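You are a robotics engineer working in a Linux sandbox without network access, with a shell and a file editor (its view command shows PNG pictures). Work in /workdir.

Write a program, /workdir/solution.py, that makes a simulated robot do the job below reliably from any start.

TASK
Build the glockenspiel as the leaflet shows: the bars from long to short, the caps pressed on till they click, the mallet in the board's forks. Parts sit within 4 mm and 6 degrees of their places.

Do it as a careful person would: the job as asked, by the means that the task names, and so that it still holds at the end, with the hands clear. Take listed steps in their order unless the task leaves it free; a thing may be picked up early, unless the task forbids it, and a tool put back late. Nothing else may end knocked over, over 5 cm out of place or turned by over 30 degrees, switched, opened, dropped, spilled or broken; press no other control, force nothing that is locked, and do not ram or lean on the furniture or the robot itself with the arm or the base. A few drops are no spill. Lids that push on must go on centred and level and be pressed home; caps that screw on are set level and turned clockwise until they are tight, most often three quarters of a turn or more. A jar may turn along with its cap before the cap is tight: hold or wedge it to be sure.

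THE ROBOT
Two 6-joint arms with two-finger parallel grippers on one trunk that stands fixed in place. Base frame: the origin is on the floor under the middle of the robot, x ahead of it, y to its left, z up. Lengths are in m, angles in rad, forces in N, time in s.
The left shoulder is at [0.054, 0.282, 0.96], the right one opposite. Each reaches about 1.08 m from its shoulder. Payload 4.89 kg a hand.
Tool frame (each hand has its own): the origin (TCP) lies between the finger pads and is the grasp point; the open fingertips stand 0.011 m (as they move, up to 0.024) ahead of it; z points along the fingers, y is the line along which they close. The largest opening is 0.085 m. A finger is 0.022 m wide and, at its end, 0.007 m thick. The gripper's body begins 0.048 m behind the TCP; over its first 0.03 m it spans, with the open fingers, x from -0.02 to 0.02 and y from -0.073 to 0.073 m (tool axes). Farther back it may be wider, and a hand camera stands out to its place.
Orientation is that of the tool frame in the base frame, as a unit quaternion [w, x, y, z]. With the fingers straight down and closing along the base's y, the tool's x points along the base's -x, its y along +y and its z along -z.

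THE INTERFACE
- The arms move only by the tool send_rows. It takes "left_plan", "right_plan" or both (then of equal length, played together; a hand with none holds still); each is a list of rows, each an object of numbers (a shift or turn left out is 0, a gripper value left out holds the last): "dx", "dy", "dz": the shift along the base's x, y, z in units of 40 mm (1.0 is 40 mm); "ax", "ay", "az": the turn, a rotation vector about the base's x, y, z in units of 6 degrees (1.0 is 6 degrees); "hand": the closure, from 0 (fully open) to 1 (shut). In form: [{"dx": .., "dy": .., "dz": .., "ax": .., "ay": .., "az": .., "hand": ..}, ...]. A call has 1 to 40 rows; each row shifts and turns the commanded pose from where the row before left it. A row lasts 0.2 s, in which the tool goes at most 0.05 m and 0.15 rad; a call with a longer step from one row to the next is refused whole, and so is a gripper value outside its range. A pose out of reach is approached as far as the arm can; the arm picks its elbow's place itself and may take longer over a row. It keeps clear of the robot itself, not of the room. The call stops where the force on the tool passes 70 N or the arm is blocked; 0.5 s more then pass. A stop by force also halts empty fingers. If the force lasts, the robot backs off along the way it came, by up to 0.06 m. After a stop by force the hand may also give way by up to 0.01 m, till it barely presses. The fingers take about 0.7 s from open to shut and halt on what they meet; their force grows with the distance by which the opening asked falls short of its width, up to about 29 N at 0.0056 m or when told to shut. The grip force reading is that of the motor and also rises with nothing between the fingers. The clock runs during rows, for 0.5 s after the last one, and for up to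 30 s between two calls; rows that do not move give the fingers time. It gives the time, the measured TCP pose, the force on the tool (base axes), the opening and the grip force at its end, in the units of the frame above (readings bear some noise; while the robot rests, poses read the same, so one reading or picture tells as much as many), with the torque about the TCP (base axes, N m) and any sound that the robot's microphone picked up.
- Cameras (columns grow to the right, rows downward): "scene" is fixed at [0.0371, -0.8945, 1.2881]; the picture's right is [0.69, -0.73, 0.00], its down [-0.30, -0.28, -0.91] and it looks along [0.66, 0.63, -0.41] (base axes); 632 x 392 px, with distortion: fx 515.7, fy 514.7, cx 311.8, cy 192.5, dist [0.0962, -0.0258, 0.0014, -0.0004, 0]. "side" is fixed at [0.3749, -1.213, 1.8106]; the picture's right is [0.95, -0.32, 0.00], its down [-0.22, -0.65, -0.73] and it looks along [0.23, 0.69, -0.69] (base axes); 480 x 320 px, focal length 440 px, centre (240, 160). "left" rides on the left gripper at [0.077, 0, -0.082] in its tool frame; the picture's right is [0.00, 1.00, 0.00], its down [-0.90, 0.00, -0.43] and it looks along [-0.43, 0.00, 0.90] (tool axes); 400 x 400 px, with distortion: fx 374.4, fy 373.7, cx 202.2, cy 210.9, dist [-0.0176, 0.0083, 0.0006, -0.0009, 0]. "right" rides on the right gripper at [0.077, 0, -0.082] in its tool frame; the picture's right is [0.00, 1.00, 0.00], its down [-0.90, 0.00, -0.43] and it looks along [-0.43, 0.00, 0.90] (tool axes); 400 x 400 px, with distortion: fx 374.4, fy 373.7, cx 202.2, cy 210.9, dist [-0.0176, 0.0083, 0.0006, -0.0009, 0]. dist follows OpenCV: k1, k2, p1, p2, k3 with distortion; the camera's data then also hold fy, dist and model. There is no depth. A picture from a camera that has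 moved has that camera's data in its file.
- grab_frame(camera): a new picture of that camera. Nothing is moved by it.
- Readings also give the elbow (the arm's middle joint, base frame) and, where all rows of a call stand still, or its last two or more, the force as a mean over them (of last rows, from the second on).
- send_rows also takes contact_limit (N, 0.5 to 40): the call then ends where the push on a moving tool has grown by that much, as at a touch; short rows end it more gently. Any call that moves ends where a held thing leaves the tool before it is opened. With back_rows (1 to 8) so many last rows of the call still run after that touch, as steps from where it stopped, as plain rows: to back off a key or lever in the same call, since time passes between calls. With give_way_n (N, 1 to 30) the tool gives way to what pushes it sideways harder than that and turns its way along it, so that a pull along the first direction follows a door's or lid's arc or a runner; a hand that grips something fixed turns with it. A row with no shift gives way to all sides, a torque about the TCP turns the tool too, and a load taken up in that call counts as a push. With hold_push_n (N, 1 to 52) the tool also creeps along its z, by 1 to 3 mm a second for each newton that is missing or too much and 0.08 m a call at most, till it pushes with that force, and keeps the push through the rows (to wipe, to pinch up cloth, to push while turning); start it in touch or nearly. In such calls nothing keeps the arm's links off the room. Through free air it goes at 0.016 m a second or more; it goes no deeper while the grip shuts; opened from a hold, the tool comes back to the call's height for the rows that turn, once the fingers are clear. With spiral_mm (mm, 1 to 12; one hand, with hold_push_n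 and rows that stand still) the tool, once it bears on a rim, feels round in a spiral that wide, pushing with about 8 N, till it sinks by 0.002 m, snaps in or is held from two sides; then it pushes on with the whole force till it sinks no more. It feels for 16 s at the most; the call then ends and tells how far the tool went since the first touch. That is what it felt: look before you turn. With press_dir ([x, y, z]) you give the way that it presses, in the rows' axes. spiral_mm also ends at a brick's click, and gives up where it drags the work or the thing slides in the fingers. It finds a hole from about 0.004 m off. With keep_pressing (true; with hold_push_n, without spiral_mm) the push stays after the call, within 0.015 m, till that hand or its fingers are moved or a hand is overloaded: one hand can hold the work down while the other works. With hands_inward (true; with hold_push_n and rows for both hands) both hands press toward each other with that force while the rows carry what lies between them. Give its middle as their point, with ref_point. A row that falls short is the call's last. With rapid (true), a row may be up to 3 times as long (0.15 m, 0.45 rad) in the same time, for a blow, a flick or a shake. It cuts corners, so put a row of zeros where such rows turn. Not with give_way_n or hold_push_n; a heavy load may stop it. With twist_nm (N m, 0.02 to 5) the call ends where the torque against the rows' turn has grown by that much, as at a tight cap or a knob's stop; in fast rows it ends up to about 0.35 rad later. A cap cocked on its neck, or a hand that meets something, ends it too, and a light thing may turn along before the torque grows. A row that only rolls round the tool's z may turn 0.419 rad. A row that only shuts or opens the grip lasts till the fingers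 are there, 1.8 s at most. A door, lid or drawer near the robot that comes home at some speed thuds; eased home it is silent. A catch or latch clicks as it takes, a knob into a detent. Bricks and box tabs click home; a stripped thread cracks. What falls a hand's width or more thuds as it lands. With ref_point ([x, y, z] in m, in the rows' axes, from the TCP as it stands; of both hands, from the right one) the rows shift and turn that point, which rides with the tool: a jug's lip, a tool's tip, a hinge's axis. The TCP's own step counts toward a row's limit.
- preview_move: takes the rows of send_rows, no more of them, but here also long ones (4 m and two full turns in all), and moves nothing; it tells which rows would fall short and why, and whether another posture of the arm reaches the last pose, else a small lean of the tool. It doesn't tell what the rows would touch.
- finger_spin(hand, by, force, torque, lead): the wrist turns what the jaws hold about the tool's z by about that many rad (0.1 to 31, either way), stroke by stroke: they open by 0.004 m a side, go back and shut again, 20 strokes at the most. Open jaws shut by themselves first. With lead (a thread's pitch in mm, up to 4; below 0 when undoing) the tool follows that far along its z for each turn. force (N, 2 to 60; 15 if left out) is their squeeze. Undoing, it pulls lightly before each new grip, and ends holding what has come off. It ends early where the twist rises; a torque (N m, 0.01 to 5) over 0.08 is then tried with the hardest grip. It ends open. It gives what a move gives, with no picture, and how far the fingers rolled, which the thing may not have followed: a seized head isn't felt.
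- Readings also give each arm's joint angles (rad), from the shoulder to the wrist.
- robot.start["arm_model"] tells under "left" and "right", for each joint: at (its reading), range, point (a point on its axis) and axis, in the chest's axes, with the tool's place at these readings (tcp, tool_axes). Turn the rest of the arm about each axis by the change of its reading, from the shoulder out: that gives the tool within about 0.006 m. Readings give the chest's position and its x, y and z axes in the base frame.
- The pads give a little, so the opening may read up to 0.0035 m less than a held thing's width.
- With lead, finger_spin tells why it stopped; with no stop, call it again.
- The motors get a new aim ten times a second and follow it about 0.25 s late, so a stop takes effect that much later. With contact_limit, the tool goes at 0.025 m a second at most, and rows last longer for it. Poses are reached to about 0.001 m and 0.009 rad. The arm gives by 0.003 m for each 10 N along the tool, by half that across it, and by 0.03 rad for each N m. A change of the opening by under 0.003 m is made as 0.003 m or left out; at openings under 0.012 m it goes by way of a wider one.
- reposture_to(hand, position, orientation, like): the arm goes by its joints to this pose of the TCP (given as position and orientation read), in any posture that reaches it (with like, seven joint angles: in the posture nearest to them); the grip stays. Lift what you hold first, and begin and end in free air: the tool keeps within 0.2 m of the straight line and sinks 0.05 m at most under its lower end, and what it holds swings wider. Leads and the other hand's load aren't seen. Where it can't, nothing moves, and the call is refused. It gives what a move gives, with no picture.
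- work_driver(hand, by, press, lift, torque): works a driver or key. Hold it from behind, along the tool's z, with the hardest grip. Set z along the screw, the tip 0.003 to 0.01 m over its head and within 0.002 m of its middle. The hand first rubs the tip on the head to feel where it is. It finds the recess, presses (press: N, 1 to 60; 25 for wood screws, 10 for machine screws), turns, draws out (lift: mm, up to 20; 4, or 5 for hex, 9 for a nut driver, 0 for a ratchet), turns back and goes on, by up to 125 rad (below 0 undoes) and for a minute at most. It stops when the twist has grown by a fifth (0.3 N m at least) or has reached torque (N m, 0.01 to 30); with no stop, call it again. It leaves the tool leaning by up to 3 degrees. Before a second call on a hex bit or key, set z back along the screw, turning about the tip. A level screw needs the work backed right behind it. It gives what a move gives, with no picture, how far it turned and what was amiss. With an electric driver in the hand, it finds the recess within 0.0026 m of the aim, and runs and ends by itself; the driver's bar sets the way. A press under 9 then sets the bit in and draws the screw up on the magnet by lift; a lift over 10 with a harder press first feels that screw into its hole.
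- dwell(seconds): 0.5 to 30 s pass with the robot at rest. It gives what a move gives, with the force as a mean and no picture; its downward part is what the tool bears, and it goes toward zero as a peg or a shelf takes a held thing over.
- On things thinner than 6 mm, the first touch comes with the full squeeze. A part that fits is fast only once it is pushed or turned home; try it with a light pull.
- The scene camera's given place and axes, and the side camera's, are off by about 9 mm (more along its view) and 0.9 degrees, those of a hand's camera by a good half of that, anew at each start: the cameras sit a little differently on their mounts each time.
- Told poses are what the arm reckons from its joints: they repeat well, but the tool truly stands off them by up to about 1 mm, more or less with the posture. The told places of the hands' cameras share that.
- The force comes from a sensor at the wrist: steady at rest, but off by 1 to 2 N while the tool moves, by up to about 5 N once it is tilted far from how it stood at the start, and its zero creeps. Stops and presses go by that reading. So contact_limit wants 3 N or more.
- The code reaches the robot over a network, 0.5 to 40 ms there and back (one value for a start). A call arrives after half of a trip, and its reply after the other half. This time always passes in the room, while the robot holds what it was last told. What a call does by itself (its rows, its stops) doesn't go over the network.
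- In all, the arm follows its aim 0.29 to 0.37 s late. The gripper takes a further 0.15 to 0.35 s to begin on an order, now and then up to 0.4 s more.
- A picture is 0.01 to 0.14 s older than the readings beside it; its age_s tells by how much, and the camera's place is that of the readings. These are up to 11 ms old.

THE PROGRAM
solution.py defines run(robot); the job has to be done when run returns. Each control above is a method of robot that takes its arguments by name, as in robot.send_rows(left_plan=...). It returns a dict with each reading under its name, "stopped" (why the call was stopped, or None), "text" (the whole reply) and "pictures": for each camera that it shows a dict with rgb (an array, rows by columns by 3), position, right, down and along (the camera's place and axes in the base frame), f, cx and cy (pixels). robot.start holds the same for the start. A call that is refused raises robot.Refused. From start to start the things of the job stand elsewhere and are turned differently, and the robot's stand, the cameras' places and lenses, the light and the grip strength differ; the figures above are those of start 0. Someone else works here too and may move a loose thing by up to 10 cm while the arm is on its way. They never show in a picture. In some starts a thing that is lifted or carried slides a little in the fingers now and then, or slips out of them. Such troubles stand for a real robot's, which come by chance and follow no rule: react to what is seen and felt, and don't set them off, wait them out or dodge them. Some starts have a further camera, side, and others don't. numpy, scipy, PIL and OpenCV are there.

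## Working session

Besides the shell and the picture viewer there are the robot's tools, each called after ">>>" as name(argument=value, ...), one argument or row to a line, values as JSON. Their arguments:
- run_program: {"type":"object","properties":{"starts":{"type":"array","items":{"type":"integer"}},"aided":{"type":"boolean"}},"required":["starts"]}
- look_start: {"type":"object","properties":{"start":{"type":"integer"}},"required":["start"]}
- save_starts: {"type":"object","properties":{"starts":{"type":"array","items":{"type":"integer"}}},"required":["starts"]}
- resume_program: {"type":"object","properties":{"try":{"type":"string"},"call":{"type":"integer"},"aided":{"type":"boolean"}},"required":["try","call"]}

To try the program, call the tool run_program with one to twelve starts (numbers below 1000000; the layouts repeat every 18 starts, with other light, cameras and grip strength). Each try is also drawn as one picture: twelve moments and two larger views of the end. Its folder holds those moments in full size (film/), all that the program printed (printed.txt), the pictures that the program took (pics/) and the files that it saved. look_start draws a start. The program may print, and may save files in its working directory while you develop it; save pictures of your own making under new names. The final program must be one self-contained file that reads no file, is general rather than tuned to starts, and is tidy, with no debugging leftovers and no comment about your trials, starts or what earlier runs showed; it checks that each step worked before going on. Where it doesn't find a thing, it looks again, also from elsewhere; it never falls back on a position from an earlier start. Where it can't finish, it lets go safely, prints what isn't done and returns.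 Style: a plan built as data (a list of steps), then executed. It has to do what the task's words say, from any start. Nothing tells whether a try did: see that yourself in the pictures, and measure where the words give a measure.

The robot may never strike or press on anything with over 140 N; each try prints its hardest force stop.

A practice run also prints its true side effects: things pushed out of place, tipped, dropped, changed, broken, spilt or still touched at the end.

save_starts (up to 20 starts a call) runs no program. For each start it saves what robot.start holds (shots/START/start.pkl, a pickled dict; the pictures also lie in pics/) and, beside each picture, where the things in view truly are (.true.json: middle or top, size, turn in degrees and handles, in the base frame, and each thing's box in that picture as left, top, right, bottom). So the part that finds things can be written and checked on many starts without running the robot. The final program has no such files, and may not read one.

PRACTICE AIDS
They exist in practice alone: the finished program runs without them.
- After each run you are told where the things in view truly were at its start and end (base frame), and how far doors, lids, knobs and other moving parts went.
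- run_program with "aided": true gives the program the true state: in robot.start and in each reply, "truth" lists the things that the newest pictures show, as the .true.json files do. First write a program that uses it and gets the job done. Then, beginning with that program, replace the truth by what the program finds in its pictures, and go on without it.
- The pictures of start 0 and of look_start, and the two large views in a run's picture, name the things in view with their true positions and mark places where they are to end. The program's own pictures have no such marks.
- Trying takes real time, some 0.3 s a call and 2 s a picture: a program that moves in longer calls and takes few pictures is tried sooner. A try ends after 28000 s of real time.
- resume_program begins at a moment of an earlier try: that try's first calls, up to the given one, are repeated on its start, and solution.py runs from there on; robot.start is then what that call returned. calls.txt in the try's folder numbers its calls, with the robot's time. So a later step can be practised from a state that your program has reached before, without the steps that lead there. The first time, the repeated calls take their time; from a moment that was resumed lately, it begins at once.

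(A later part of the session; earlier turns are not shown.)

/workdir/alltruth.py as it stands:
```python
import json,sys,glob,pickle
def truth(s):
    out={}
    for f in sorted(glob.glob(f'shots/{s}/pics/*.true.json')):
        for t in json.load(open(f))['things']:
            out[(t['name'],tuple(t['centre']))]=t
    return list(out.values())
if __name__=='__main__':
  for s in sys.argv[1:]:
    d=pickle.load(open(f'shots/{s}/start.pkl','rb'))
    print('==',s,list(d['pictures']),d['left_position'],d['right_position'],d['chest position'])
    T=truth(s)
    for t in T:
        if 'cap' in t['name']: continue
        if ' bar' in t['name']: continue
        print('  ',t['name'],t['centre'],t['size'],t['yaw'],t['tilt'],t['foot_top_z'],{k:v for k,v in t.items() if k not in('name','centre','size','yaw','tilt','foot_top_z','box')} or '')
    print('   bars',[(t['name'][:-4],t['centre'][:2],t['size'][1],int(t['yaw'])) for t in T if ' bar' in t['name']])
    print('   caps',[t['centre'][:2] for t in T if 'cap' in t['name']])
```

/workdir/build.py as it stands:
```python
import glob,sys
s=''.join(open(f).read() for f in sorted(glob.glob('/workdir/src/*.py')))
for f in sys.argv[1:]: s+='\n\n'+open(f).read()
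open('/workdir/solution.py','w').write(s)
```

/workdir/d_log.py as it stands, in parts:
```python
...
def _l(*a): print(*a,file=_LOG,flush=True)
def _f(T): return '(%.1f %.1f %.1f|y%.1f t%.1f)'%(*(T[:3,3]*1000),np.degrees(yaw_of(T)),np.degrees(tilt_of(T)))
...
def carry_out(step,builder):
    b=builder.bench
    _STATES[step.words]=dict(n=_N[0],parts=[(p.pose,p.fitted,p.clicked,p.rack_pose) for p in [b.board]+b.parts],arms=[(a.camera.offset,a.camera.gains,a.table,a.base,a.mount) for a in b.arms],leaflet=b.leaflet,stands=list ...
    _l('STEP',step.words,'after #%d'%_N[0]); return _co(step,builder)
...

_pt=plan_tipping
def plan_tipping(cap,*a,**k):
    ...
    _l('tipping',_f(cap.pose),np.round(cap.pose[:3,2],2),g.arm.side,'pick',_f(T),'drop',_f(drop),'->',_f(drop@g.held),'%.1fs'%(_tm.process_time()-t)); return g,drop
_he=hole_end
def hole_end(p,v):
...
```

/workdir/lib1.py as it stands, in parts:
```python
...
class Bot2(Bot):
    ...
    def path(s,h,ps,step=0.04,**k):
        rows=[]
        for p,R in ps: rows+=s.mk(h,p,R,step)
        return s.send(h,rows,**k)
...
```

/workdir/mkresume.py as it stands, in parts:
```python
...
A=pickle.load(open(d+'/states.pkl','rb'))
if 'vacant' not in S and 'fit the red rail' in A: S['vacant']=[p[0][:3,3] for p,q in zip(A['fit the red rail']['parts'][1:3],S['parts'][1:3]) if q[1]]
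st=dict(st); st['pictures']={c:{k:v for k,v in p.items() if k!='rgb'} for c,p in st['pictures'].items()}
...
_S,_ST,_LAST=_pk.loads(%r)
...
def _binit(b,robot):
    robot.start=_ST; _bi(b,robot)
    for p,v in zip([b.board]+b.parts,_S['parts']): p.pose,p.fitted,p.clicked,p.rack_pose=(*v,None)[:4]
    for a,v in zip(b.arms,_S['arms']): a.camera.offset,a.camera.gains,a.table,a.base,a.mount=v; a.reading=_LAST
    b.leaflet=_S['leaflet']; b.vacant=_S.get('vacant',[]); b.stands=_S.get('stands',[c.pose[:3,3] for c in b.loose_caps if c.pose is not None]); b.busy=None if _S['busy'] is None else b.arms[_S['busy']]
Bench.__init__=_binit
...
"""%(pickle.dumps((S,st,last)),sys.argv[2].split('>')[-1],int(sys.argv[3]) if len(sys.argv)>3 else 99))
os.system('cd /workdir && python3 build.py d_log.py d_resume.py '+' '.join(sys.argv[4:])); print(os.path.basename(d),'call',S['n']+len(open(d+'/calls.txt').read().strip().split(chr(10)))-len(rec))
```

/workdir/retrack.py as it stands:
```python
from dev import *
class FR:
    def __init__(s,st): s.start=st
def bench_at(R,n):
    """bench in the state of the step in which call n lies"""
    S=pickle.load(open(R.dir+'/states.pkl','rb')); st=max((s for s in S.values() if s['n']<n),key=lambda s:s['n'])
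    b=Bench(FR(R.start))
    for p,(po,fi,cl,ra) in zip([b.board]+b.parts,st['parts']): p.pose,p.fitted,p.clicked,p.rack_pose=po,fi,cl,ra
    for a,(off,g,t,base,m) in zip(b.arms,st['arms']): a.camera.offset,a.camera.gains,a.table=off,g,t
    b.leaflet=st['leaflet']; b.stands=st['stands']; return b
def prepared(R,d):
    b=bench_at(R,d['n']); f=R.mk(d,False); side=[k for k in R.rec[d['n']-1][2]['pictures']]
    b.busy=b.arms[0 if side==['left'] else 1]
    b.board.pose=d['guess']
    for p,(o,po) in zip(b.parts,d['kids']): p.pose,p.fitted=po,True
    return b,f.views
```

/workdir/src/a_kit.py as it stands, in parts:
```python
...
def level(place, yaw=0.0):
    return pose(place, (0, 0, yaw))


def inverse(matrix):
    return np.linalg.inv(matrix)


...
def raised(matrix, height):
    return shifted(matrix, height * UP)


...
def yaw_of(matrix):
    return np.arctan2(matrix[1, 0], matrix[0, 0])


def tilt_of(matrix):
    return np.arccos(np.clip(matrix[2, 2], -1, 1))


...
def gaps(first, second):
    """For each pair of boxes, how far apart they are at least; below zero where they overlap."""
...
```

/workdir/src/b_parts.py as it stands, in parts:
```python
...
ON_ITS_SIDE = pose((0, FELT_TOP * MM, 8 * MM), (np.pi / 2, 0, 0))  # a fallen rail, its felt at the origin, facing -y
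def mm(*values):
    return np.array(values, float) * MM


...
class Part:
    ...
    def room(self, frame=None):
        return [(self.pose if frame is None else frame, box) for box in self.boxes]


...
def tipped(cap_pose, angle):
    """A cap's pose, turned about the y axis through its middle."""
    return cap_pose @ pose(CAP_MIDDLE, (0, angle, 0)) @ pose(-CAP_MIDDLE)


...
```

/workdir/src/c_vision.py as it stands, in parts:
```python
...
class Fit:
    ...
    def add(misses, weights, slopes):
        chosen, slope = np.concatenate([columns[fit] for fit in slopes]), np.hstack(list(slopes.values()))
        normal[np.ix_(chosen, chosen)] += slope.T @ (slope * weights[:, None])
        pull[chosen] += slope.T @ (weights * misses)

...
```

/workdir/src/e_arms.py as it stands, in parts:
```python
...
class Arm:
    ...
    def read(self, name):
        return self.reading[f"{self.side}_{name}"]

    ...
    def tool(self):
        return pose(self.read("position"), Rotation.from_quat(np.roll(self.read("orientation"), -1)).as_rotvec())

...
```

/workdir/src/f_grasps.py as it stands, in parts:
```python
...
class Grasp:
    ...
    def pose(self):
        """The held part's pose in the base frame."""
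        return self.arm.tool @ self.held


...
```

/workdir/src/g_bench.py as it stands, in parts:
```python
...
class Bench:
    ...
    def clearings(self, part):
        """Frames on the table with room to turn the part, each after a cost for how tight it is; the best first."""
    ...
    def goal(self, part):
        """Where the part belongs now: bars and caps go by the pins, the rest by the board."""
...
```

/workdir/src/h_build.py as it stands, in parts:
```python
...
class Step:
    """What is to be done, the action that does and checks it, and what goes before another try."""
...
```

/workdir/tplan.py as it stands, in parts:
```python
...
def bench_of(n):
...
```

```bash
cd /workdir && cat src/c_vision.py
```

```text
# ---------------------------------------------------------------- pictures

# Hue (degrees), its half range, and the saturations over which a pixel comes to count as that colour.
COLOURS = {
    "red": (-2, 13, 0.25, 0.45), "orange": (22, 9, 0.45, 0.62), "yellow": (54, 13, 0.12, 0.28),
    "green": (130, 28, 0.18, 0.32), "teal": (180, 18, 0.2, 0.38), "blue": (222, 16, 0.28, 0.45),
    "purple": (273, 18, 0.18, 0.32), "pink": (318, 29, 0.07, 0.17), "wood": (36, 19, 0.12, 0.27),
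}


def ramp(values, low, high):
    return np.clip((values - low) / (high - low), 0, 1)


def grey_balance(pictures):
    """Channel gains that make the greyish parts of these pictures grey."""
    pixels = np.vstack([picture["rgb"][::3, ::3].reshape(-1, 3) for picture in pictures]).astype(np.float32)
    pixels = pixels[(pixels.min(1) > 50) & (pixels.max(1) < 245)]
    gains = np.ones(3, np.float32)
    for limit in (0.25, 0.15, 0.1):
        scaled = pixels * gains
        grey = pixels[np.ptp(scaled, axis=1) < limit * scaled.max(1)]
        if len(grey):
            middle = np.median(grey / grey.mean(1, keepdims=True), axis=0)
            gains = 1 / middle
    return gains


@dataclass
class Camera:
    """What is learnt about a camera: its true pose relative to the told one, and its colour cast."""
    offset: np.ndarray = field(default_factory=pose)
    gains: np.ndarray = field(default_factory=lambda: np.ones(3, np.float32))


class View:
    """A picture. `free` masks the pixels that nothing close to the lens hides."""

    def __init__(self, picture, camera):
        self.picture, self.camera = picture, camera
        self.told = told_pose(picture)
        self.focal = np.array([picture["f"], picture.get("fy", picture["f"])])
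        self.middle = np.array([picture["cx"], picture["cy"]])
        self.dist = picture.get("dist", np.zeros(5))
        self.free = np.ones(picture["rgb"].shape[:2], np.float32)
        self.cues = {}

    @property
    def pose(self):
        return self.told @ self.camera.offset

    @property
    def eye(self):
        return self.pose[:3, 3]

    def project(self, points):
        """Pixels of points in the base frame; far outside the picture for those not ahead of the lens."""
        local = apply(inverse(self.pose), points)
        flat = np.clip(local[..., :2] / np.maximum(local[..., 2:], 1e-4), -1.2, 1.2)
        x, y = flat[..., 0], flat[..., 1]
        k1, k2, p1, p2, k3 = self.dist
        r2 = x * x + y * y
        radial = 1 + r2 * (k1 + r2 * (k2 + r2 * k3))
        bent = np.stack([x * radial + 2 * p1 * x * y + p2 * (r2 + 2 * x * x),
                         y * radial + p1 * (r2 + 2 * y * y) + 2 * p2 * x * y], -1)
        return bent * self.focal + self.middle

    def rays(self, pixels):
        """Directions in the base frame along which these pixels look."""
        flat = (pixels - self.middle) / self.focal
        flat /= 1 + self.dist[0] * np.sum(flat ** 2, axis=1, keepdims=True)
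        return unit(np.c_[flat, np.ones(len(flat))]) @ self.pose[:3, :3].T

    def behind(self, room):
        """This view, less the pixels that these boxes hide."""
        rows, columns = self.free.shape
        pixels = np.stack(np.meshgrid(np.arange(0.5, columns, 2), np.arange(0.5, rows, 2)), -1)
        mask = hidden(self.eye + self.rays(pixels.reshape(-1, 2)), self.eye, room).reshape(pixels.shape[:2])
        view = copy(self)
        view.free = self.free * (1 - cv2.resize(cv2.dilate(np.uint8(mask), np.ones((3, 3))), (columns, rows)))
        return view

    @cached_property
    def rgb(self):
        return np.float32(self.picture["rgb"]) / 255 * self.camera.gains

    @cached_property
    def linear(self):
        """The picture in linear light, in which blurred edges keep their places."""
        return self.rgb ** 2.2

    @cached_property
    def hsv(self):
        levelled = np.minimum(self.rgb, self.camera.gains.min())  # what is overexposed has no colour cast
        return cv2.split(cv2.cvtColor(cv2.GaussianBlur(levelled, (0, 0), 0.7), cv2.COLOR_RGB2HSV))

    @cached_property
    def gradient(self):
        """How fast the logarithm of each colour changes, along the rows and the columns."""
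        image = np.log(cv2.GaussianBlur(self.rgb, (0, 0), 0.9) + 0.05)
        return [cv2.Sobel(image, -1, *order) / 8 for order in ((1, 0), (0, 1))]

    def cue(self, name):
        """An image that is higher inside an edge of this kind than outside it."""
        if name not in self.cues:
            hue, saturation, value = self.hsv
            if name in COLOURS:
                middle, half, low, high = COLOURS[name]
                off = np.abs((hue - middle + 180) % 360 - 180)
                image = ramp(half - off, -4, 4) * ramp(saturation, low, high) * ramp(value, 0.04, 0.1)
            elif name.startswith("not "):
                image = 1 - self.cue(name[4:])
            elif name.startswith("thin "):
                red, green, _ = cv2.split(np.log(cv2.GaussianBlur(self.rgb, (0, 0), 0.7) + 0.05))
                ridge = cv2.morphologyEx(red - green if name == "thin red" else green - red, cv2.MORPH_TOPHAT, np.ones((7, 7)))
                image = np.maximum(self.cue(name[5:]), ramp(ridge, 0.03, 0.13))
            elif name == "warm":
                red, _, blue = cv2.split(cv2.GaussianBlur(self.rgb, (0, 0), 0.7) + 0.02)
                image = 2.5 * np.log(red / blue)
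            elif name == "black":
                shade = value / (cv2.medianBlur(np.uint8(np.clip(value, 0, 1) * 255), 61) / 255 + 0.01)
                image = ramp(-shade, -0.8, -0.3) * ramp(-saturation * shade, -0.27, -0.17)
            else:
                image = -1.5 * np.log(value + 0.04)
            self.cues[name] = image.astype(np.float32)
        return self.cues[name]


def told_pose(picture):
    matrix = pose(picture["position"])
    matrix[:3, :3] = Rotation.from_matrix(np.array([picture[k] for k in ("right", "down", "along")]).T).as_matrix()
    return matrix


def sample(image, pixels):
    """The image's values at a two-dimensional array of pixels; 0 outside it."""
    return cv2.remap(image, pixels.astype(np.float32), None, cv2.INTER_LINEAR)


# ---------------------------------------------------------------- fitting outlines to pictures

def find_edges(view, pixels, normals, cue, reach):
    """How far out along each normal the edge lies (pixels), whether one is there, and whether it could be seen."""
    steps = np.arange(-reach - 2, reach + 2.01, 0.5)
    track = pixels[:, None] + steps[None, :, None] * normals[:, None]
    sideways = normals[:, None, ::-1] * (1, -1)

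    def profile(image):
        return sum(sample(image, track + k * sideways) for k in (-1, 0, 1)) / 3

    colour, inside, clear = profile(view.linear), profile(view.cue(cue)), sample(view.free, track) > 0.99
    change = np.linalg.norm(colour[:, 2:] - colour[:, :-2], axis=2)
    strength = change[:, 3:-3]
    contrast, drop = 3.5 * strength / (colour.mean(2)[:, 4:-4] + 0.02), inside[:, 1:-7] - inside[:, 7:-1]
    if cue == "any":
        drop = contrast
    elif cue in COLOURS and reach <= 5:  # the edge stays where glare washes the colour out, or the ground shares it
        own = np.maximum(inside, ramp(colour.min(2), 0.25, 0.4))[:, 1:-7]
        drop = np.maximum(drop, own * np.minimum(contrast, 0.6))
    steps = steps[4:-4]
    usable = clear[:, :-8] & clear[:, 8:]
    score = usable * np.clip(drop, 0, 1) * strength ** 0.3 * np.exp(-0.5 * (steps / reach) ** 2)
    rows, best = np.arange(len(pixels)), score.argmax(1)
    around = np.arange(-2, 3)
    weights = change[rows[:, None], best[:, None] + 3 + around] ** 3 + 1e-9
    offset = steps[best] + 0.5 * weights @ around / weights.sum(1)
    visible = usable[:, len(steps) // 2]
    return offset, visible & (drop[rows, best] > 0.25) & (score[rows, best] > 0), visible


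@dataclass
class Sighting:
    """The edges of one outline that were found in one view."""
    points: np.ndarray
    normals: np.ndarray
    pixels: np.ndarray
    weights: np.ndarray
    visible: float

    def misses(self, view, frame):
        return np.sum((self.pixels - view.project(apply(frame, self.points))) * self.normals, axis=1)

    def hits(self, view, frame):
        """The weights of the edges that lie on the outline, within about a pixel or half a millimetre."""
        half_mm = 0.5 * MM * view.focal[0] / np.linalg.norm(apply(frame, self.points) - view.eye, axis=1)
        return self.weights[np.abs(self.misses(view, frame)) < np.maximum(1.2, half_mm)]

    def slopes(self, view, frame):
        """How the outline moves across its edges with small moves of the part and of the camera."""
        places = apply(frame, self.points)
        at = view.project(places)
        slope = np.stack([np.sum((view.project(places + 1e-5 * axis) - at) * self.normals, axis=1)
                          for axis in np.eye(3)], axis=1) / 1e-5
        by_part, by_camera = slope @ frame[:3, :3], -slope @ view.pose[:3, :3]
        return (np.c_[by_part, np.cross(self.points, by_part)],
                np.c_[by_camera, np.cross(apply(inverse(view.pose), places), by_camera)])


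def sight(view, outline, frame, reach):
    """Seek the outline's edges within `reach` pixels; those with no cue of their own only from close by."""
    eye = apply(inverse(frame), view.eye)
    by_cue = {}
    for shape in outline:
        for *edge, cue in shape.edges(eye):
            if len(edge[0]) and (cue != "any" or reach <= 5):
                by_cue.setdefault(cue, []).append(edge)
    found, visible_weight = [(np.zeros((0, 3)), np.zeros((0, 2)), np.zeros((0, 2)), np.zeros(0))], 0
    for cue, edges in by_cue.items():
        points, directions, outwards = (np.vstack(column) for column in zip(*edges))
        pixels = view.project(apply(frame, points))
        along = view.project(apply(frame, points + 1e-4 * directions)) - pixels
        outward = view.project(apply(frame, points + 1e-4 * outwards)) - pixels
        normals = unit(along)[:, ::-1] * (1, -1)
        normals *= np.sign(np.sum(normals * outward, axis=1))[:, None]
        offset, there, visible = find_edges(view, pixels, normals, cue, reach)
        weights = np.minimum(1, np.linalg.norm(along, axis=1) * EDGE_STEP / 1e-4 / 5)
        found.append([column[there] for column in (points, normals, pixels + offset[:, None] * normals, weights)])
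        visible_weight += weights[visible].sum()
    return Sighting(*(np.concatenate(column) for column in zip(*found)), visible_weight)


def slack(shift, turn):
    """How far a pose may be off along and about its own axes (one standard deviation; mm and degrees)."""
    return np.r_[mm(*shift), np.multiply(turn, DEG)]


def difference(guess, actual):
    between = inverse(guess) @ actual
    return np.r_[between[:3, 3], turn_of(between)]


@dataclass(eq=False)
class Fit:
    """An outline whose pose is to be measured in some views. With a parent, the guess is in the parent's frame."""
    outline: list
    guess: np.ndarray
    slack: np.ndarray
    views: list
    parent: "Fit" = None
    pose: np.ndarray = None
    count: int = 0
    found: float = 0.0
    visible: float = 0.0

    @property
    def expected(self):
        return self.parent.pose @ self.guess if self.parent else self.guess

    @property
    def off(self):
        return difference(self.expected, self.pose)

    @property
    def support(self):
        """The share of the visible outline along which an edge was found."""
        return self.found / max(1e-9, self.visible)

    def good(self, support=0.72, count=15):
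        return self.support >= support and self.count >= count


def in_frame(frame):
    """The matrix that tells a small shift and turn in the axes of this frame."""
    back = inverse(frame)
    return np.block([[back[:3, :3], np.cross(back[:3, 3], back[:3, :3].T).T], [np.zeros((3, 3)), back[:3, :3]]])


CAMERA_SLACK = slack((5, 5, 5), (0.6, 0.6, 0.6))


def solve(fits, reaches=(8, 5, 3, 2), camera=None):
    """Fit the poses, and with them the camera's offset if a camera is given, by robust least squares."""
    size = 6 * len(fits) + 6
    columns = dict(zip([*fits, None], np.arange(size).reshape(-1, 6)))

    def add(misses, weights, slopes):
        chosen, slope = np.concatenate([columns[fit] for fit in slopes]), np.hstack(list(slopes.values()))
        normal[np.ix_(chosen, chosen)] += slope.T @ (slope * weights[:, None])
        pull[chosen] += slope.T @ (weights * misses)

    for fit in fits:
        fit.pose = fit.expected if fit.pose is None else fit.pose
        fit.count = fit.found = fit.visible = 0
    for reach in reaches:
        seen = [(fit, view, sight(view, fit.outline, fit.pose, reach)) for fit in fits for view in fit.views]
        for scale in (reach, reach / 2, reach / 3):
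            normal, pull = np.zeros((size, size)), np.zeros(size)
            if camera:
                add(-difference(np.eye(4), camera.offset), CAMERA_SLACK ** -2, {None: np.eye(6)})
            else:
                add(np.zeros(6), np.full(6, 1e18), {None: np.eye(6)})
            for fit in fits:
                add(-fit.off, fit.slack ** -2, {fit: np.eye(6), **({fit.parent: -in_frame(fit.guess)} if fit.parent else {})})
            for fit, view, sighting in seen:
                if len(sighting.points):
                    misses = sighting.misses(view, fit.pose)
                    add(misses, sighting.weights / (1 + (misses / scale) ** 2) ** 2,
                        dict(zip((fit, None), sighting.slopes(view, fit.pose))))
            steps = np.linalg.solve(normal, pull).reshape(-1, 2, 3)
            for fit, step in zip(fits, steps):
                fit.pose = fit.pose @ pose(*step)
            if camera:
                camera.offset = camera.offset @ pose(*steps[-1])
    for fit, view, sighting in seen:
        hits = sighting.hits(view, fit.pose)
        fit.count, fit.found, fit.visible = fit.count + len(hits), fit.found + hits.sum(), fit.visible + sighting.visible
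    return fits


def measure(outline, guess, spread, views, reaches=(8, 5, 3, 2)):
    return solve([Fit(outline, guess, spread, views)], reaches)[0]
```

```bash
cd /workdir && python3 - <<'E'
s=open('d_log.py').read()
i=s.index('_pt=plan_tipping'); j=s.index('_he=hole_end')
s=s[:i]+'''_pt=plan_turning
def plan_turning(part,*a,**k):
    t=_tm.process_time(); g=_pt(part,*a,**k)
    if g is None: _l('turning NONE',part.name,_f(part.pose),len(a[0]),'%.1fs'%(_tm.process_time()-t)); return None
    T=part.pose@inverse(g.held)
    _l('turning',part.name,_f(part.pose),np.round(part.pose[:3,2],2),g.arm.side,'pick',_f(T),'drop',_f(g.path[0]),_f(g.path[-1]),'->',_f(g.path[0]@g.held),'%.1fs'%(_tm.process_time()-t)); return g
_sl=shows_letter
def shows_letter(*a):
    r=_sl(*a); _l('letter #%d'%_N[0],r); return r
'''+s[j:]
s=s.replace("parts=[(p.pose,p.fitted,p.clicked,p.rack_pose) for","parts=[(p.pose,p.fitted,p.clicked,p.rack_pose,p.handled) for")
open('d_log.py','w').write(s)
s=open('mkresume.py').read()
s=s.replace("p.pose,p.fitted,p.clicked,p.rack_pose=(*v,None)[:4]","p.pose,p.fitted,p.clicked,p.rack_pose,p.handled=(*v,False)[:5]")
s=s.replace("b.vacant=_S.get('vacant',[]); ","")
s='\n'.join(l for l in s.split('\n') if not l.startswith("if 'vacant'"))
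open('mkresume.py','w').write(s)
E
python3 build.py d_log.py; cat dev.py | head -30
cat > tturn.py <<'E'
from tplan import *
import time
kind=sys.argv[1]
rng=np.random.default_rng(0)
for n in map(int,sys.argv[2:] or range(18)):
    b=bench_of(n); out=[]
    group={'rail':b.rails,'bar':b.bars,'cap':b.caps}[kind]
    for trial in range(3):
        b=bench_of(n); group={'rail':b.rails,'bar':b.bars,'cap':b.caps[:4]}[kind]
        p=group[rng.integers(len(group))]
        if p.pose is None: continue
        for q in b.parts:
            if q is p: break
            q.pose,q.fitted=b.goal(q),True
        # a random free place between the origin and the seat
        for _ in range(200):
            share=rng.random(); at=p.pose[:3,3]*(1-share)+b.goal(p)[:3,3]*share+rng.normal(0,0.02,3)
            on=gaps([(level((*at[:2],0.72)),mm((-1,1),(-1,1),(0,5)))],b.board.room()[:1]).min()<0
            g=level((*at[:2],0.72+0.0095*on),(yaw_of(p.pose)+rng.normal(0,0.3)) if kind!='cap' else rng.random()*6.28)
            P=g@ON_ITS_SIDE if kind=='rail' else g if kind=='bar' else tipped(g,np.pi/2*rng.integers(1,3))
            if gaps(p.room(raised(P,1e-4)),b.room(without=p)[1:]).min()>0: break
        else: out.append('noplace'); continue
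        p.pose=P; t=time.process_time(); C=b.clearings(p); t1=time.process_time(); G=plan_turning(p,C,b.arms,b.room(without=p)); t2=time.process_time()
        out.append('%s%s c%d %.0f+%.0fs '%(p.name[:3],'B' if on else '',len(C),t1-t,t2-t1)+('NONE' if G is None else '%s pick%.0f drop%.0f'%(G.arm.side[0],np.degrees(np.pi-tilt_of(P@inverse(G.held))),np.degrees(np.pi-tilt_of(G.path[0])))))
    print(n,' | '.join(out),flush=True)
E
timeout 550 python3 tturn.py rail
```

```text
import zlib,glob,pickle,json,os,sys
import numpy as np,cv2
exec(compile(''.join(open(f).read() for f in sorted(glob.glob('/workdir/src/*.py'))),'joined','exec'))
MOUNT=np.eye(4); MOUNT[:3,:3]=Rotation.from_matrix(np.array([[0,1,0],[-0.903,0,-0.43],[-0.43,0,0.903]]).T).as_matrix(); MOUNT[:3,3]=[0.077,0,-0.082]
def mkview(d,cam,w=0.085): return View(d,cam).behind([(told_pose(d)@inverse(MOUNT),b) for b in finger_boxes(w)])
def draw(view,items,sc=3,mask=False,reach=2,crop=None):
    im=cv2.resize(np.ascontiguousarray(view.picture['rgb']),None,fx=sc,fy=sc,interpolation=cv2.INTER_CUBIC)
    f=lambda p:tuple(int(round(x)) for x in np.clip((p+0.5)*sc-0.5,-5000,5000))
    fr=view.free
    if mask:
        cs,_=cv2.findContours(cv2.resize((fr<0.5).astype(np.uint8),None,fx=sc,fy=sc,interpolation=cv2.INTER_NEAREST),cv2.RETR_LIST,cv2.CHAIN_APPROX_SIMPLE); cv2.drawContours(im,cs,-1,(0,255,255),1)
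    for ol,fp in items:
        eye=apply(inverse(fp),view.eye)
        for s in ol:
            for P,T,N,c in s.edges(eye):
                for a,b in zip(view.project(apply(fp,P-T*0.0005)),view.project(apply(fp,P+T*0.0005))): cv2.line(im,f(a),f(b),(0,255,0),1)
        if reach:
            for p in sight(view,ol,fp,reach).pixels: cv2.circle(im,f(p),1,(255,0,255),-1)
    if crop is not None:
        x0,y0,x1,y1=[int(c*sc) for c in crop]; im=im[y0:y1,x0:x1]
    return im
def save(ims,cols,out='/workdir/v/a.png'):
    h=max(i.shape[0] for i in ims);w=max(i.shape[1] for i in ims)
    W=np.zeros((h*((len(ims)+cols-1)//cols),w*cols,3),np.uint8)
    for k,i in enumerate(ims): W[(k//cols)*h:(k//cols)*h+i.shape[0],(k%cols)*w:(k%cols)*w+i.shape[1]]=i
    cv2.imwrite(out,W[...,::-1])
def fmt(T): return '(%.1f %.1f %.1f | yaw %.2f tilt %.2f)'%(*(T[:3,3]*1000),np.degrees(yaw_of(T)),np.degrees(tilt_of(T)))
def fd(d): return '(%.2f %.2f %.2f | %.2f %.2f %.2f)'%(*(d[:3]*1000),*np.degrees(d[3:]))

def deser(o): return [globals()[n](**{k:(deser(v) if k=='outline' else list(zip(*v)) if k=='hiders' else v) for k,v in d.items()}) for n,d in o]
0 gre c944 0+0s r pick8 drop65 | gre c944 0+0s r pick8 drop65 | redB c542 0+0s r pick8 drop65
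1 gre c984 0+0s r pick8 drop65 | gre c984 0+0s r pick8 drop65 | gre c984 0+0s r pick8 drop65
2 gre c974 0+0s r pick8 drop65 | redB c330 0+0s r pick8 drop65 | redB c330 0+0s r pick8 drop65
3 redB c390 0+0s r pick8 drop65 | gre c1210 0+0s r pick8 drop65 | gre c1210 0+0s r pick8 drop65
4 gre c992 0+0s r pick8 drop65 | gre c992 0+0s r pick8 drop65 | red c524 0+0s r pick8 drop65
5 gre c1220 0+0s r pick8 drop65 | gre c1220 0+0s r pick8 drop65 | redB c364 0+0s r pick8 drop65
6 gre c1026 0+0s r pick8 drop65 | gre c1026 0+0s r pick8 drop65 | gre c1026 0+0s r pick8 drop65
7 redB c330 0+0s r pick8 drop65 | redB c330 0+0s r pick8 drop65 | redB c330 0+0s r pick8 drop65
8 redB c334 0+0s r pick8 drop65 | gre c1204 0+0s r pick8 drop65 | gre c1204 0+0s r pick8 drop65
9 redB c678 0+0s r pick8 drop65 | gre c1502 0+0s r pick8 drop65 | greB c1502 0+1s r pick8 drop65
10 redB c432 0+0s r pick8 drop65 | redB c432 0+0s r pick8 drop65 | redB c432 0+0s r pick8 drop65
11 redB c416 0+0s r pick8 drop65 | gre c1286 0+0s r pick8 drop65 | redB c416 0+0s r pick8 drop65
12 gre c996 0+0s r pick8 drop65 | redB c356 0+0s r pick8 drop65 | gre c996 0+0s r pick8 drop65
13 gre c980 0+0s r pick8 drop65 | greB c980 0+0s r pick8 drop65 | redB c394 0+0s r pick8 drop65
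14 redB c454 0+0s r pick8 drop65 | gre c1288 0+0s r pick8 drop65 | redB c454 0+0s r pick8 drop65
15 gre c1208 0+0s r pick8 drop65 | gre c1208 0+0s r pick8 drop65 | gre c1208 0+0s r pick8 drop65
16 redB c570 0+0s r pick8 drop65 | redB c570 0+0s r pick8 drop65 | gre c1128 0+0s r pick8 drop65
17 gre c1178 0+0s l pick8 drop65 | gre c1178 0+0s l pick8 drop65 | redB c370 0+0s l pick8 drop65
```

```bash
cd /workdir && (timeout 280 python3 tturn.py bar; timeout 280 python3 tturn.py cap)
```

```text
0 pur c313 0+0s NONE | blu c309 0+0s NONE | noplace
1 purB c325 0+0s l pick35 drop65 | blu c309 0+0s r pick35 drop65 | red c296 0+0s r pick35 drop65
2 noplace | noplace | pinB c343 0+0s r pick35 drop65
3 yelB c382 0+0s r pick35 drop65 | red c371 0+0s r pick35 drop65 | pur c405 0+0s l pick25 drop75
4 blu c320 0+0s r pick35 drop65 | pin c340 0+0s l pick25 drop75 | yel c301 0+0s r pick25 drop75
5 bluB c419 0+0s NONE | bluB c419 0+0s r pick35 drop65 | ora c388 0+0s r pick25 drop75
6 pur c329 0+0s NONE | red c310 0+0s NONE | ora c310 0+0s NONE
7 red c269 0+0s NONE | pur c295 0+0s NONE | ora c269 0+0s NONE
8 noplace | blu c403 0+0s l pick25 drop75 | noplace
9 yelB c482 0+0s NONE | pin c539 0+0s r pick35 drop65 | yelB c482 0+1s r pick35 drop65
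10 ora c423 0+0s NONE | yelB c423 0+1s r pick35 drop65 | yelB c423 0+1s r pick35 drop65
11 red c395 0+0s l pick25 drop75 | noplace | noplace
12 pin c379 0+0s l pick35 drop65 | noplace | noplace
13 noplace | pur c293 0+0s NONE | noplace
14 gre c371 0+0s NONE | gre c371 0+1s r pick45 drop55 | tea c374 0+0s NONE
15 pin c475 0+0s r pick35 drop65 | pur c463 0+0s NONE | tea c443 0+1s r pick35 drop65
16 tea c371 0+0s r pick35 drop65 | gre c362 0+0s r pick35 drop65 | ora c355 0+0s NONE
17 noplace | noplace | greB c377 0+1s l pick35 drop65
0 cap c952 0+1s r pick35 drop55 | capB c924 0+0s NONE | cap c912 0+2s r pick35 drop55
1 capB c864 0+0s NONE | cap c884 0+1s r pick35 drop55 | cap c924 0+1s r pick35 drop55
2 capB c880 0+0s NONE | cap c892 0+1s r pick45 drop35 | cap c856 0+1s r pick35 drop55
3 cap c964 0+2s r pick35 drop55 | cap c976 0+1s r pick35 drop55 | capB c964 0+0s NONE
4 capB c932 0+0s NONE | cap c968 0+0s r pick55 drop35 | capB c896 0+0s NONE
5 capB c996 0+0s l pick35 drop55 | capB c996 0+0s NONE | cap c1024 0+2s r pick35 drop55
6 capB c916 0+0s NONE | cap c836 0+0s r pick35 drop55 | cap c888 0+3s r pick35 drop55
7 capB c900 0+0s NONE | capB c876 0+0s NONE | capB c932 0+1s r pick0 drop0
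8 capB c852 0+0s NONE | cap c884 0+2s r pick35 drop55 | capB c864 0+0s NONE
9 cap c1024 0+2s r pick35 drop55 | cap c1048 0+1s r pick35 drop55 | cap c1024 0+1s r pick35 drop55
10 capB c1040 0+0s NONE | capB c1040 0+1s r pick30 drop45 | capB c1016 0+0s NONE
11 cap c980 0+1s r pick0 drop0 | cap c968 0+1s r pick35 drop55 | cap c980 0+1s r pick35 drop55
12 capB c984 0+0s NONE | capB c1008 0+0s NONE | cap c996 0+2s r pick35 drop55
13 cap c872 0+1s r pick30 drop30 | capB c872 0+0s NONE | capB c860 0+0s NONE
14 cap c944 0+1s r pick45 drop35 | cap c956 0+1s r pick35 drop55 | cap c932 0+3s r pick35 drop55
15 capB c1056 0+0s NONE | cap c1056 0+1s r pick35 drop55 | capB c1036 0+0s NONE
16 capB c936 0+0s NONE | cap c956 0+1s r pick55 drop35 | cap c956 0+2s r pick35 drop55
17 capB c1044 0+1s l pick30 drop30 | cap c1044 0+0s l pick30 drop45 | capB c1008 0+0s NONE
```

```bash
cd /workdir && cat runs/026_start103/printed.txt | head; grep -n "STEP\|TROUBLE" runs/026_start103/log.txt | head -20; cat tstock.py
```

```text
Trying to fit the red rail: it slipped out of the fingers.
Trying to fit the red rail: the red rail is nowhere to be seen.
Trying to fit the red rail: the red rail is nowhere to be seen.
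Trying to fit the red rail: the red rail is nowhere to be seen.
Not done: fit the red rail; fit the green rail; fit the red bar; fit the orange bar; fit the yellow bar; fit the green bar; fit the teal bar; fit the blue bar; fit the purple bar; fit the pink bar; fit the cap 1; press cap 1 home; fit the cap 2; press cap 2 home; fit the cap 3; press cap 3 home; fit the cap 4; press cap 4 home; fit the cap 5; press cap 5 home; fit the cap 6; press cap 6 home; fit the cap 7; press cap 7 home; fit the cap 8; press cap 8 home; fit the mallet; check the instrument
1:STEP find the board after #0
13:STEP calibrate the left camera after #7
23:STEP calibrate the right camera after #17
34:STEP find the leaflet after #28
38:STEP find the parts after #33
128:STEP fit the red rail after #58
140:TROUBLE #67 it slipped out of the fingers
251:TROUBLE #139 the red rail is nowhere to be seen
375:TROUBLE #211 the red rail is nowhere to be seen
486:TROUBLE #283 the red rail is nowhere to be seen
487:STEP clear the hands after #283
# replay take_stock on recorded views: python3 tstock.py RUN[:k] ...
from retrack import *
from alltruth import truth
import time
def stock_views(R,b,k):
    ds=[d for d in R.fits if d['who']=='track' and len(d['views'])==4 and not any(0 for _ in ())]
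    # a take_stock is a track with >=3 views directly after a long series of pictures
    out=[]
    L=open(R.dir+'/log.txt').read().split('\n')
    import re
    for d in R.fits:
        if d['who']!='track': continue
        n=d['n']; m=n; calls=[]
        while m>0:
            name,kw,r=R.rec[m-1]
            if name=='grab_frame': calls.append(m)
            elif any(f['n']==m for f in R.fits): break
            if name=='grab_frame' and m!=n and any(f['n']==m for f in R.fits): calls.pop(); break
            m-=1
        if len(calls)>=9: out.append((n,sorted(calls)))
    return out
def views_of(R,b,calls):
    vs=[]
    for c in calls:
        side=list(R.rec[c-1][2]['pictures'])[0]
        if side=='scene': continue
        vs.append(mkview(R.pic(c),b.arms[side=='right'].camera))
    return vs
if __name__=='__main__':
  for a in sys.argv[1:]:
    name,k=(a.split(':')+['0'])[:2]; R=Run(name); S=stock_views(R,None,0); n,calls=S[int(k)]
    b=bench_at(R,n); b.busy=b.arms[0]
    if int(k)==0: calls=calls[-12:]
    vs=views_of(R,b,calls)
    for p in b.parts:
        if p.fitted and p.pose is None: p.pose=b.goal(p)
    b.tour=lambda arm,looks,c,vs=vs,b=b: vs if arm is b.arms[0] else []
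    t=time.process_time(); b.take_stock(); t=time.process_time()-t
    T=[x for x in truth(int(R.dir.split('start')[-1])%18) if x['name']=='pin cap']
    out=[]
    for c in b.caps:
        if c.fitted: continue
        if c.pose is None: out.append('None'); continue
        e=min(apart(apply(c.pose,CAP_MIDDLE),np.array(x['centre'])) for x in T)*1000
        out.append("%.0f,%.0f"%tuple(c.pose[:2,3]*1000)+("" if tilt_of(c.pose)<.1 and abs(c.pose[2,3]-.72)<.004 else fmt(c.pose)))
    print(a,len(S),n,len(vs),'%.1fs'%t,'missing',[p.name for p in b.parts if p.pose is None and p.kind!='cap'],' '.join(out))
    for t in truth(int(R.dir.split('start')[-1])%18):
        nm=t['name'].replace('felted ',''); p=[p for p in b.parts if p.name==nm]
        if p and p[0].pose is not None and not p[0].fitted and apart(p[0].pose[:3,3],np.array(t['centre']))>0.006: print('   OFF',nm,t['centre'],fmt(p[0].pose))
```

```bash
cd /workdir && python3 mkresume.py 026_start103 "fit the red rail" 2; sed -n 128,142p runs/026_start103/log.txt | cut -c1-200; sed -n 55,70p runs/026_start103/calls.txt | cut -c1-120
```

```text
026_start103 call 58
STEP fit the red rail after #58
plan red rail (742.6 -156.2 719.3|y169.4 t0.0) left lean 5 cant -0 x -1 open 32 turns 180 0 0.1s
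   #59 travel r n13  t115 [ 438.8 -453.6 1130.5] F [-0.9, -0.1, -0.6] w85.2   
   #60 travel l n21  t120 [ 741.  -154.6  806.1] F [-0.4, 0.7, 0.5] w31.6   
  fit confirm red rail [61] (743.3 -156.7 718.7|y-10.4 t0.1) d (0.85 -0.31 0.16|0.01 -0.05 0.19) sup 0.95 n279
   #62 grab l n1  t121 [ 742.4 -156.8  781.2] F [0.2, 0.6, 0.0] w31.6   
   #63 grab l n1 {'contact_limit': 5.0} t123 [ 741.9 -156.3  750.4] F [-0.4, 0.7, 0.2] w31.6   
   #64 grab l n1  t125 [ 742.  -156.3  750.5] F [-0.2, 0.7, 0.4] w16.0   
  fit see_held red rail [65] (743.4 -156.8 719.4|y-10.4 t0.3) d (0.11 -0.16 0.75|0.27 -0.10 -0.00) sup 0.98 n129
  fit see_held red rail [65] (743.5 -156.9 719.4|y-10.4 t0.3) d (0.17 -0.17 0.70|0.25 -0.14 0.00) sup 0.98 n129
   #66 travel l n4  t126 [ 741.8 -156.1  811.8] F [-0.5, 0.3, -1.3] w16.0   
   #67 travel l n19  t128 [770.4 -58.9 830.2] F [0.1, 0.0, -0.1] w0.0 the held thing left the tool;   
TROUBLE #67 it slipped out of the fingers
   #68 travel l n9  t130 [660.6  85.8 999.3] F [-1.7, -0.1, 0.8] w85.2   
   #70 travel l n5  t132 [ 748.   130.7 1031. ] F [-0.1, 0.8, 0.3] w85.2   
55 84.6 s send_rows
56 84.6 s grab_frame
57 86.7 s send_rows
58 86.7 s grab_frame
59 115.4 s send_rows
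60 120.2 s send_rows
61 120.2 s grab_frame
62 121.2 s send_rows
63 123.1 s send_rows
64 124.6 s send_rows
65 124.6 s grab_frame
66 126.2 s send_rows
67 127.8 s send_rows
68 130.2 s send_rows
69 130.3 s grab_frame
70 132.0 s send_rows
```

```bash
cd /workdir && python3 - <<'E'
s=open('mkresume.py').read()
s=s.replace("    robot.start=_ST; _bi(b,robot)","    now=robot.start; robot.start=_ST; _bi(b,robot)").replace("a.reading=_LAST","a.reading=now if 'left_position' in now else _LAST")
open('mkresume.py','w').write(s)
E
cat > d_after.py <<'E'
# the first step's part has just left the hand
_mp3=make_plan
def make_plan(bench,builder):
    P=_mp3(bench,builder); part=P[0].subject[0]; part.pose=None; part.handled=True
    arm=min(bench.arms,key=lambda a:a.tool[2,3]); bench.busy=arm; builder.left_at=arm.tool[:3,3]; _WATCH.add(part.name)
    return [Step('regroup',builder.regroup,(part,))]+P
E
python3 mkresume.py 026_start103 "fit the red rail" 2 d_after.py
```

```text
026_start103 call 58
```

>>> resume_program(
  try="026_start103",
  call=67,
  aided=true,
)

```text
start 103: the program ran to its end; ended at 359 s after 121 calls; force stops 0; side effects: none; picture: runs/027_start103/film.png
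truly, at the start (base frame, m): glockenspiel board middle [0.788, 0.07, 0.735], turned -88.0 degrees; red felted rail middle [0.744, -0.156, 0.739], turned -11.0 degrees; green felted rail middle [0.756, -0.222, 0.736], turned 2.0 degrees; red bar middle [0.694, 0.382, 0.734], turned -92.0 degrees; orange bar middle [0.877, 0.342, 0.734], turned -76.0 degrees; yellow bar middle [0.69, 0.272, 0.734], turned -92.0 degrees; green bar middle [0.849, 0.449, 0.734], turned -76.0 degrees; teal bar middle [0.89, 0.289, 0.734], turned -76.0 degrees; blue bar middle [0.696, 0.437, 0.734], turned -92.0 degrees; purple bar middle [0.863, 0.396, 0.734], turned -76.0 degrees; pink bar middle [0.692, 0.327, 0.734], turned -92.0 degrees; mallet middle [0.61, 0.091, 0.741], turned -85.0 degrees; pin cap middle [0.675, -0.337, 0.726], turned 132.0 degrees; pin cap middle [0.881, -0.262, 0.726], turned 97.0 degrees; pin cap middle [0.81, -0.269, 0.726], turned -25.0 degrees; pin cap middle [0.954, -0.037, 0.726], turned 163.0 degrees
truly, at the end (base frame, m): glockenspiel board middle [0.788, 0.07, 0.735], turned -88.0 degrees; red felted rail middle [0.844, 0.071, 0.748], turned -91.0 degrees; green felted rail middle [0.769, 0.069, 0.745], turned 95.0 degrees; red bar middle [0.694, 0.382, 0.734], turned -92.0 degrees; orange bar middle [0.877, 0.342, 0.734], turned -76.0 degrees; yellow bar middle [0.69, 0.272, 0.734], turned -92.0 degrees; green bar middle [0.849, 0.449, 0.734], turned -76.0 degrees; teal bar middle [0.89, 0.289, 0.734], turned -76.0 degrees; blue bar middle [0.696, 0.437, 0.734], turned -92.0 degrees; purple bar middle [0.863, 0.396, 0.734], turned -76.0 degrees; pink bar middle [0.692, 0.327, 0.734], turned -92.0 degrees; mallet middle [0.61, 0.091, 0.741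], turned -85.0 degrees; pin cap middle [0.675, -0.337, 0.726], turned 132.0 degrees; pin cap middle [0.881, -0.262, 0.726], turned 97.0 degrees; pin cap middle [0.81, -0.269, 0.726], turned -25.0 degrees; pin cap middle [0.954, -0.037, 0.726], turned 163.0 degrees
Trying to fit the red rail: the fingers met something on their way to the red rail.
```

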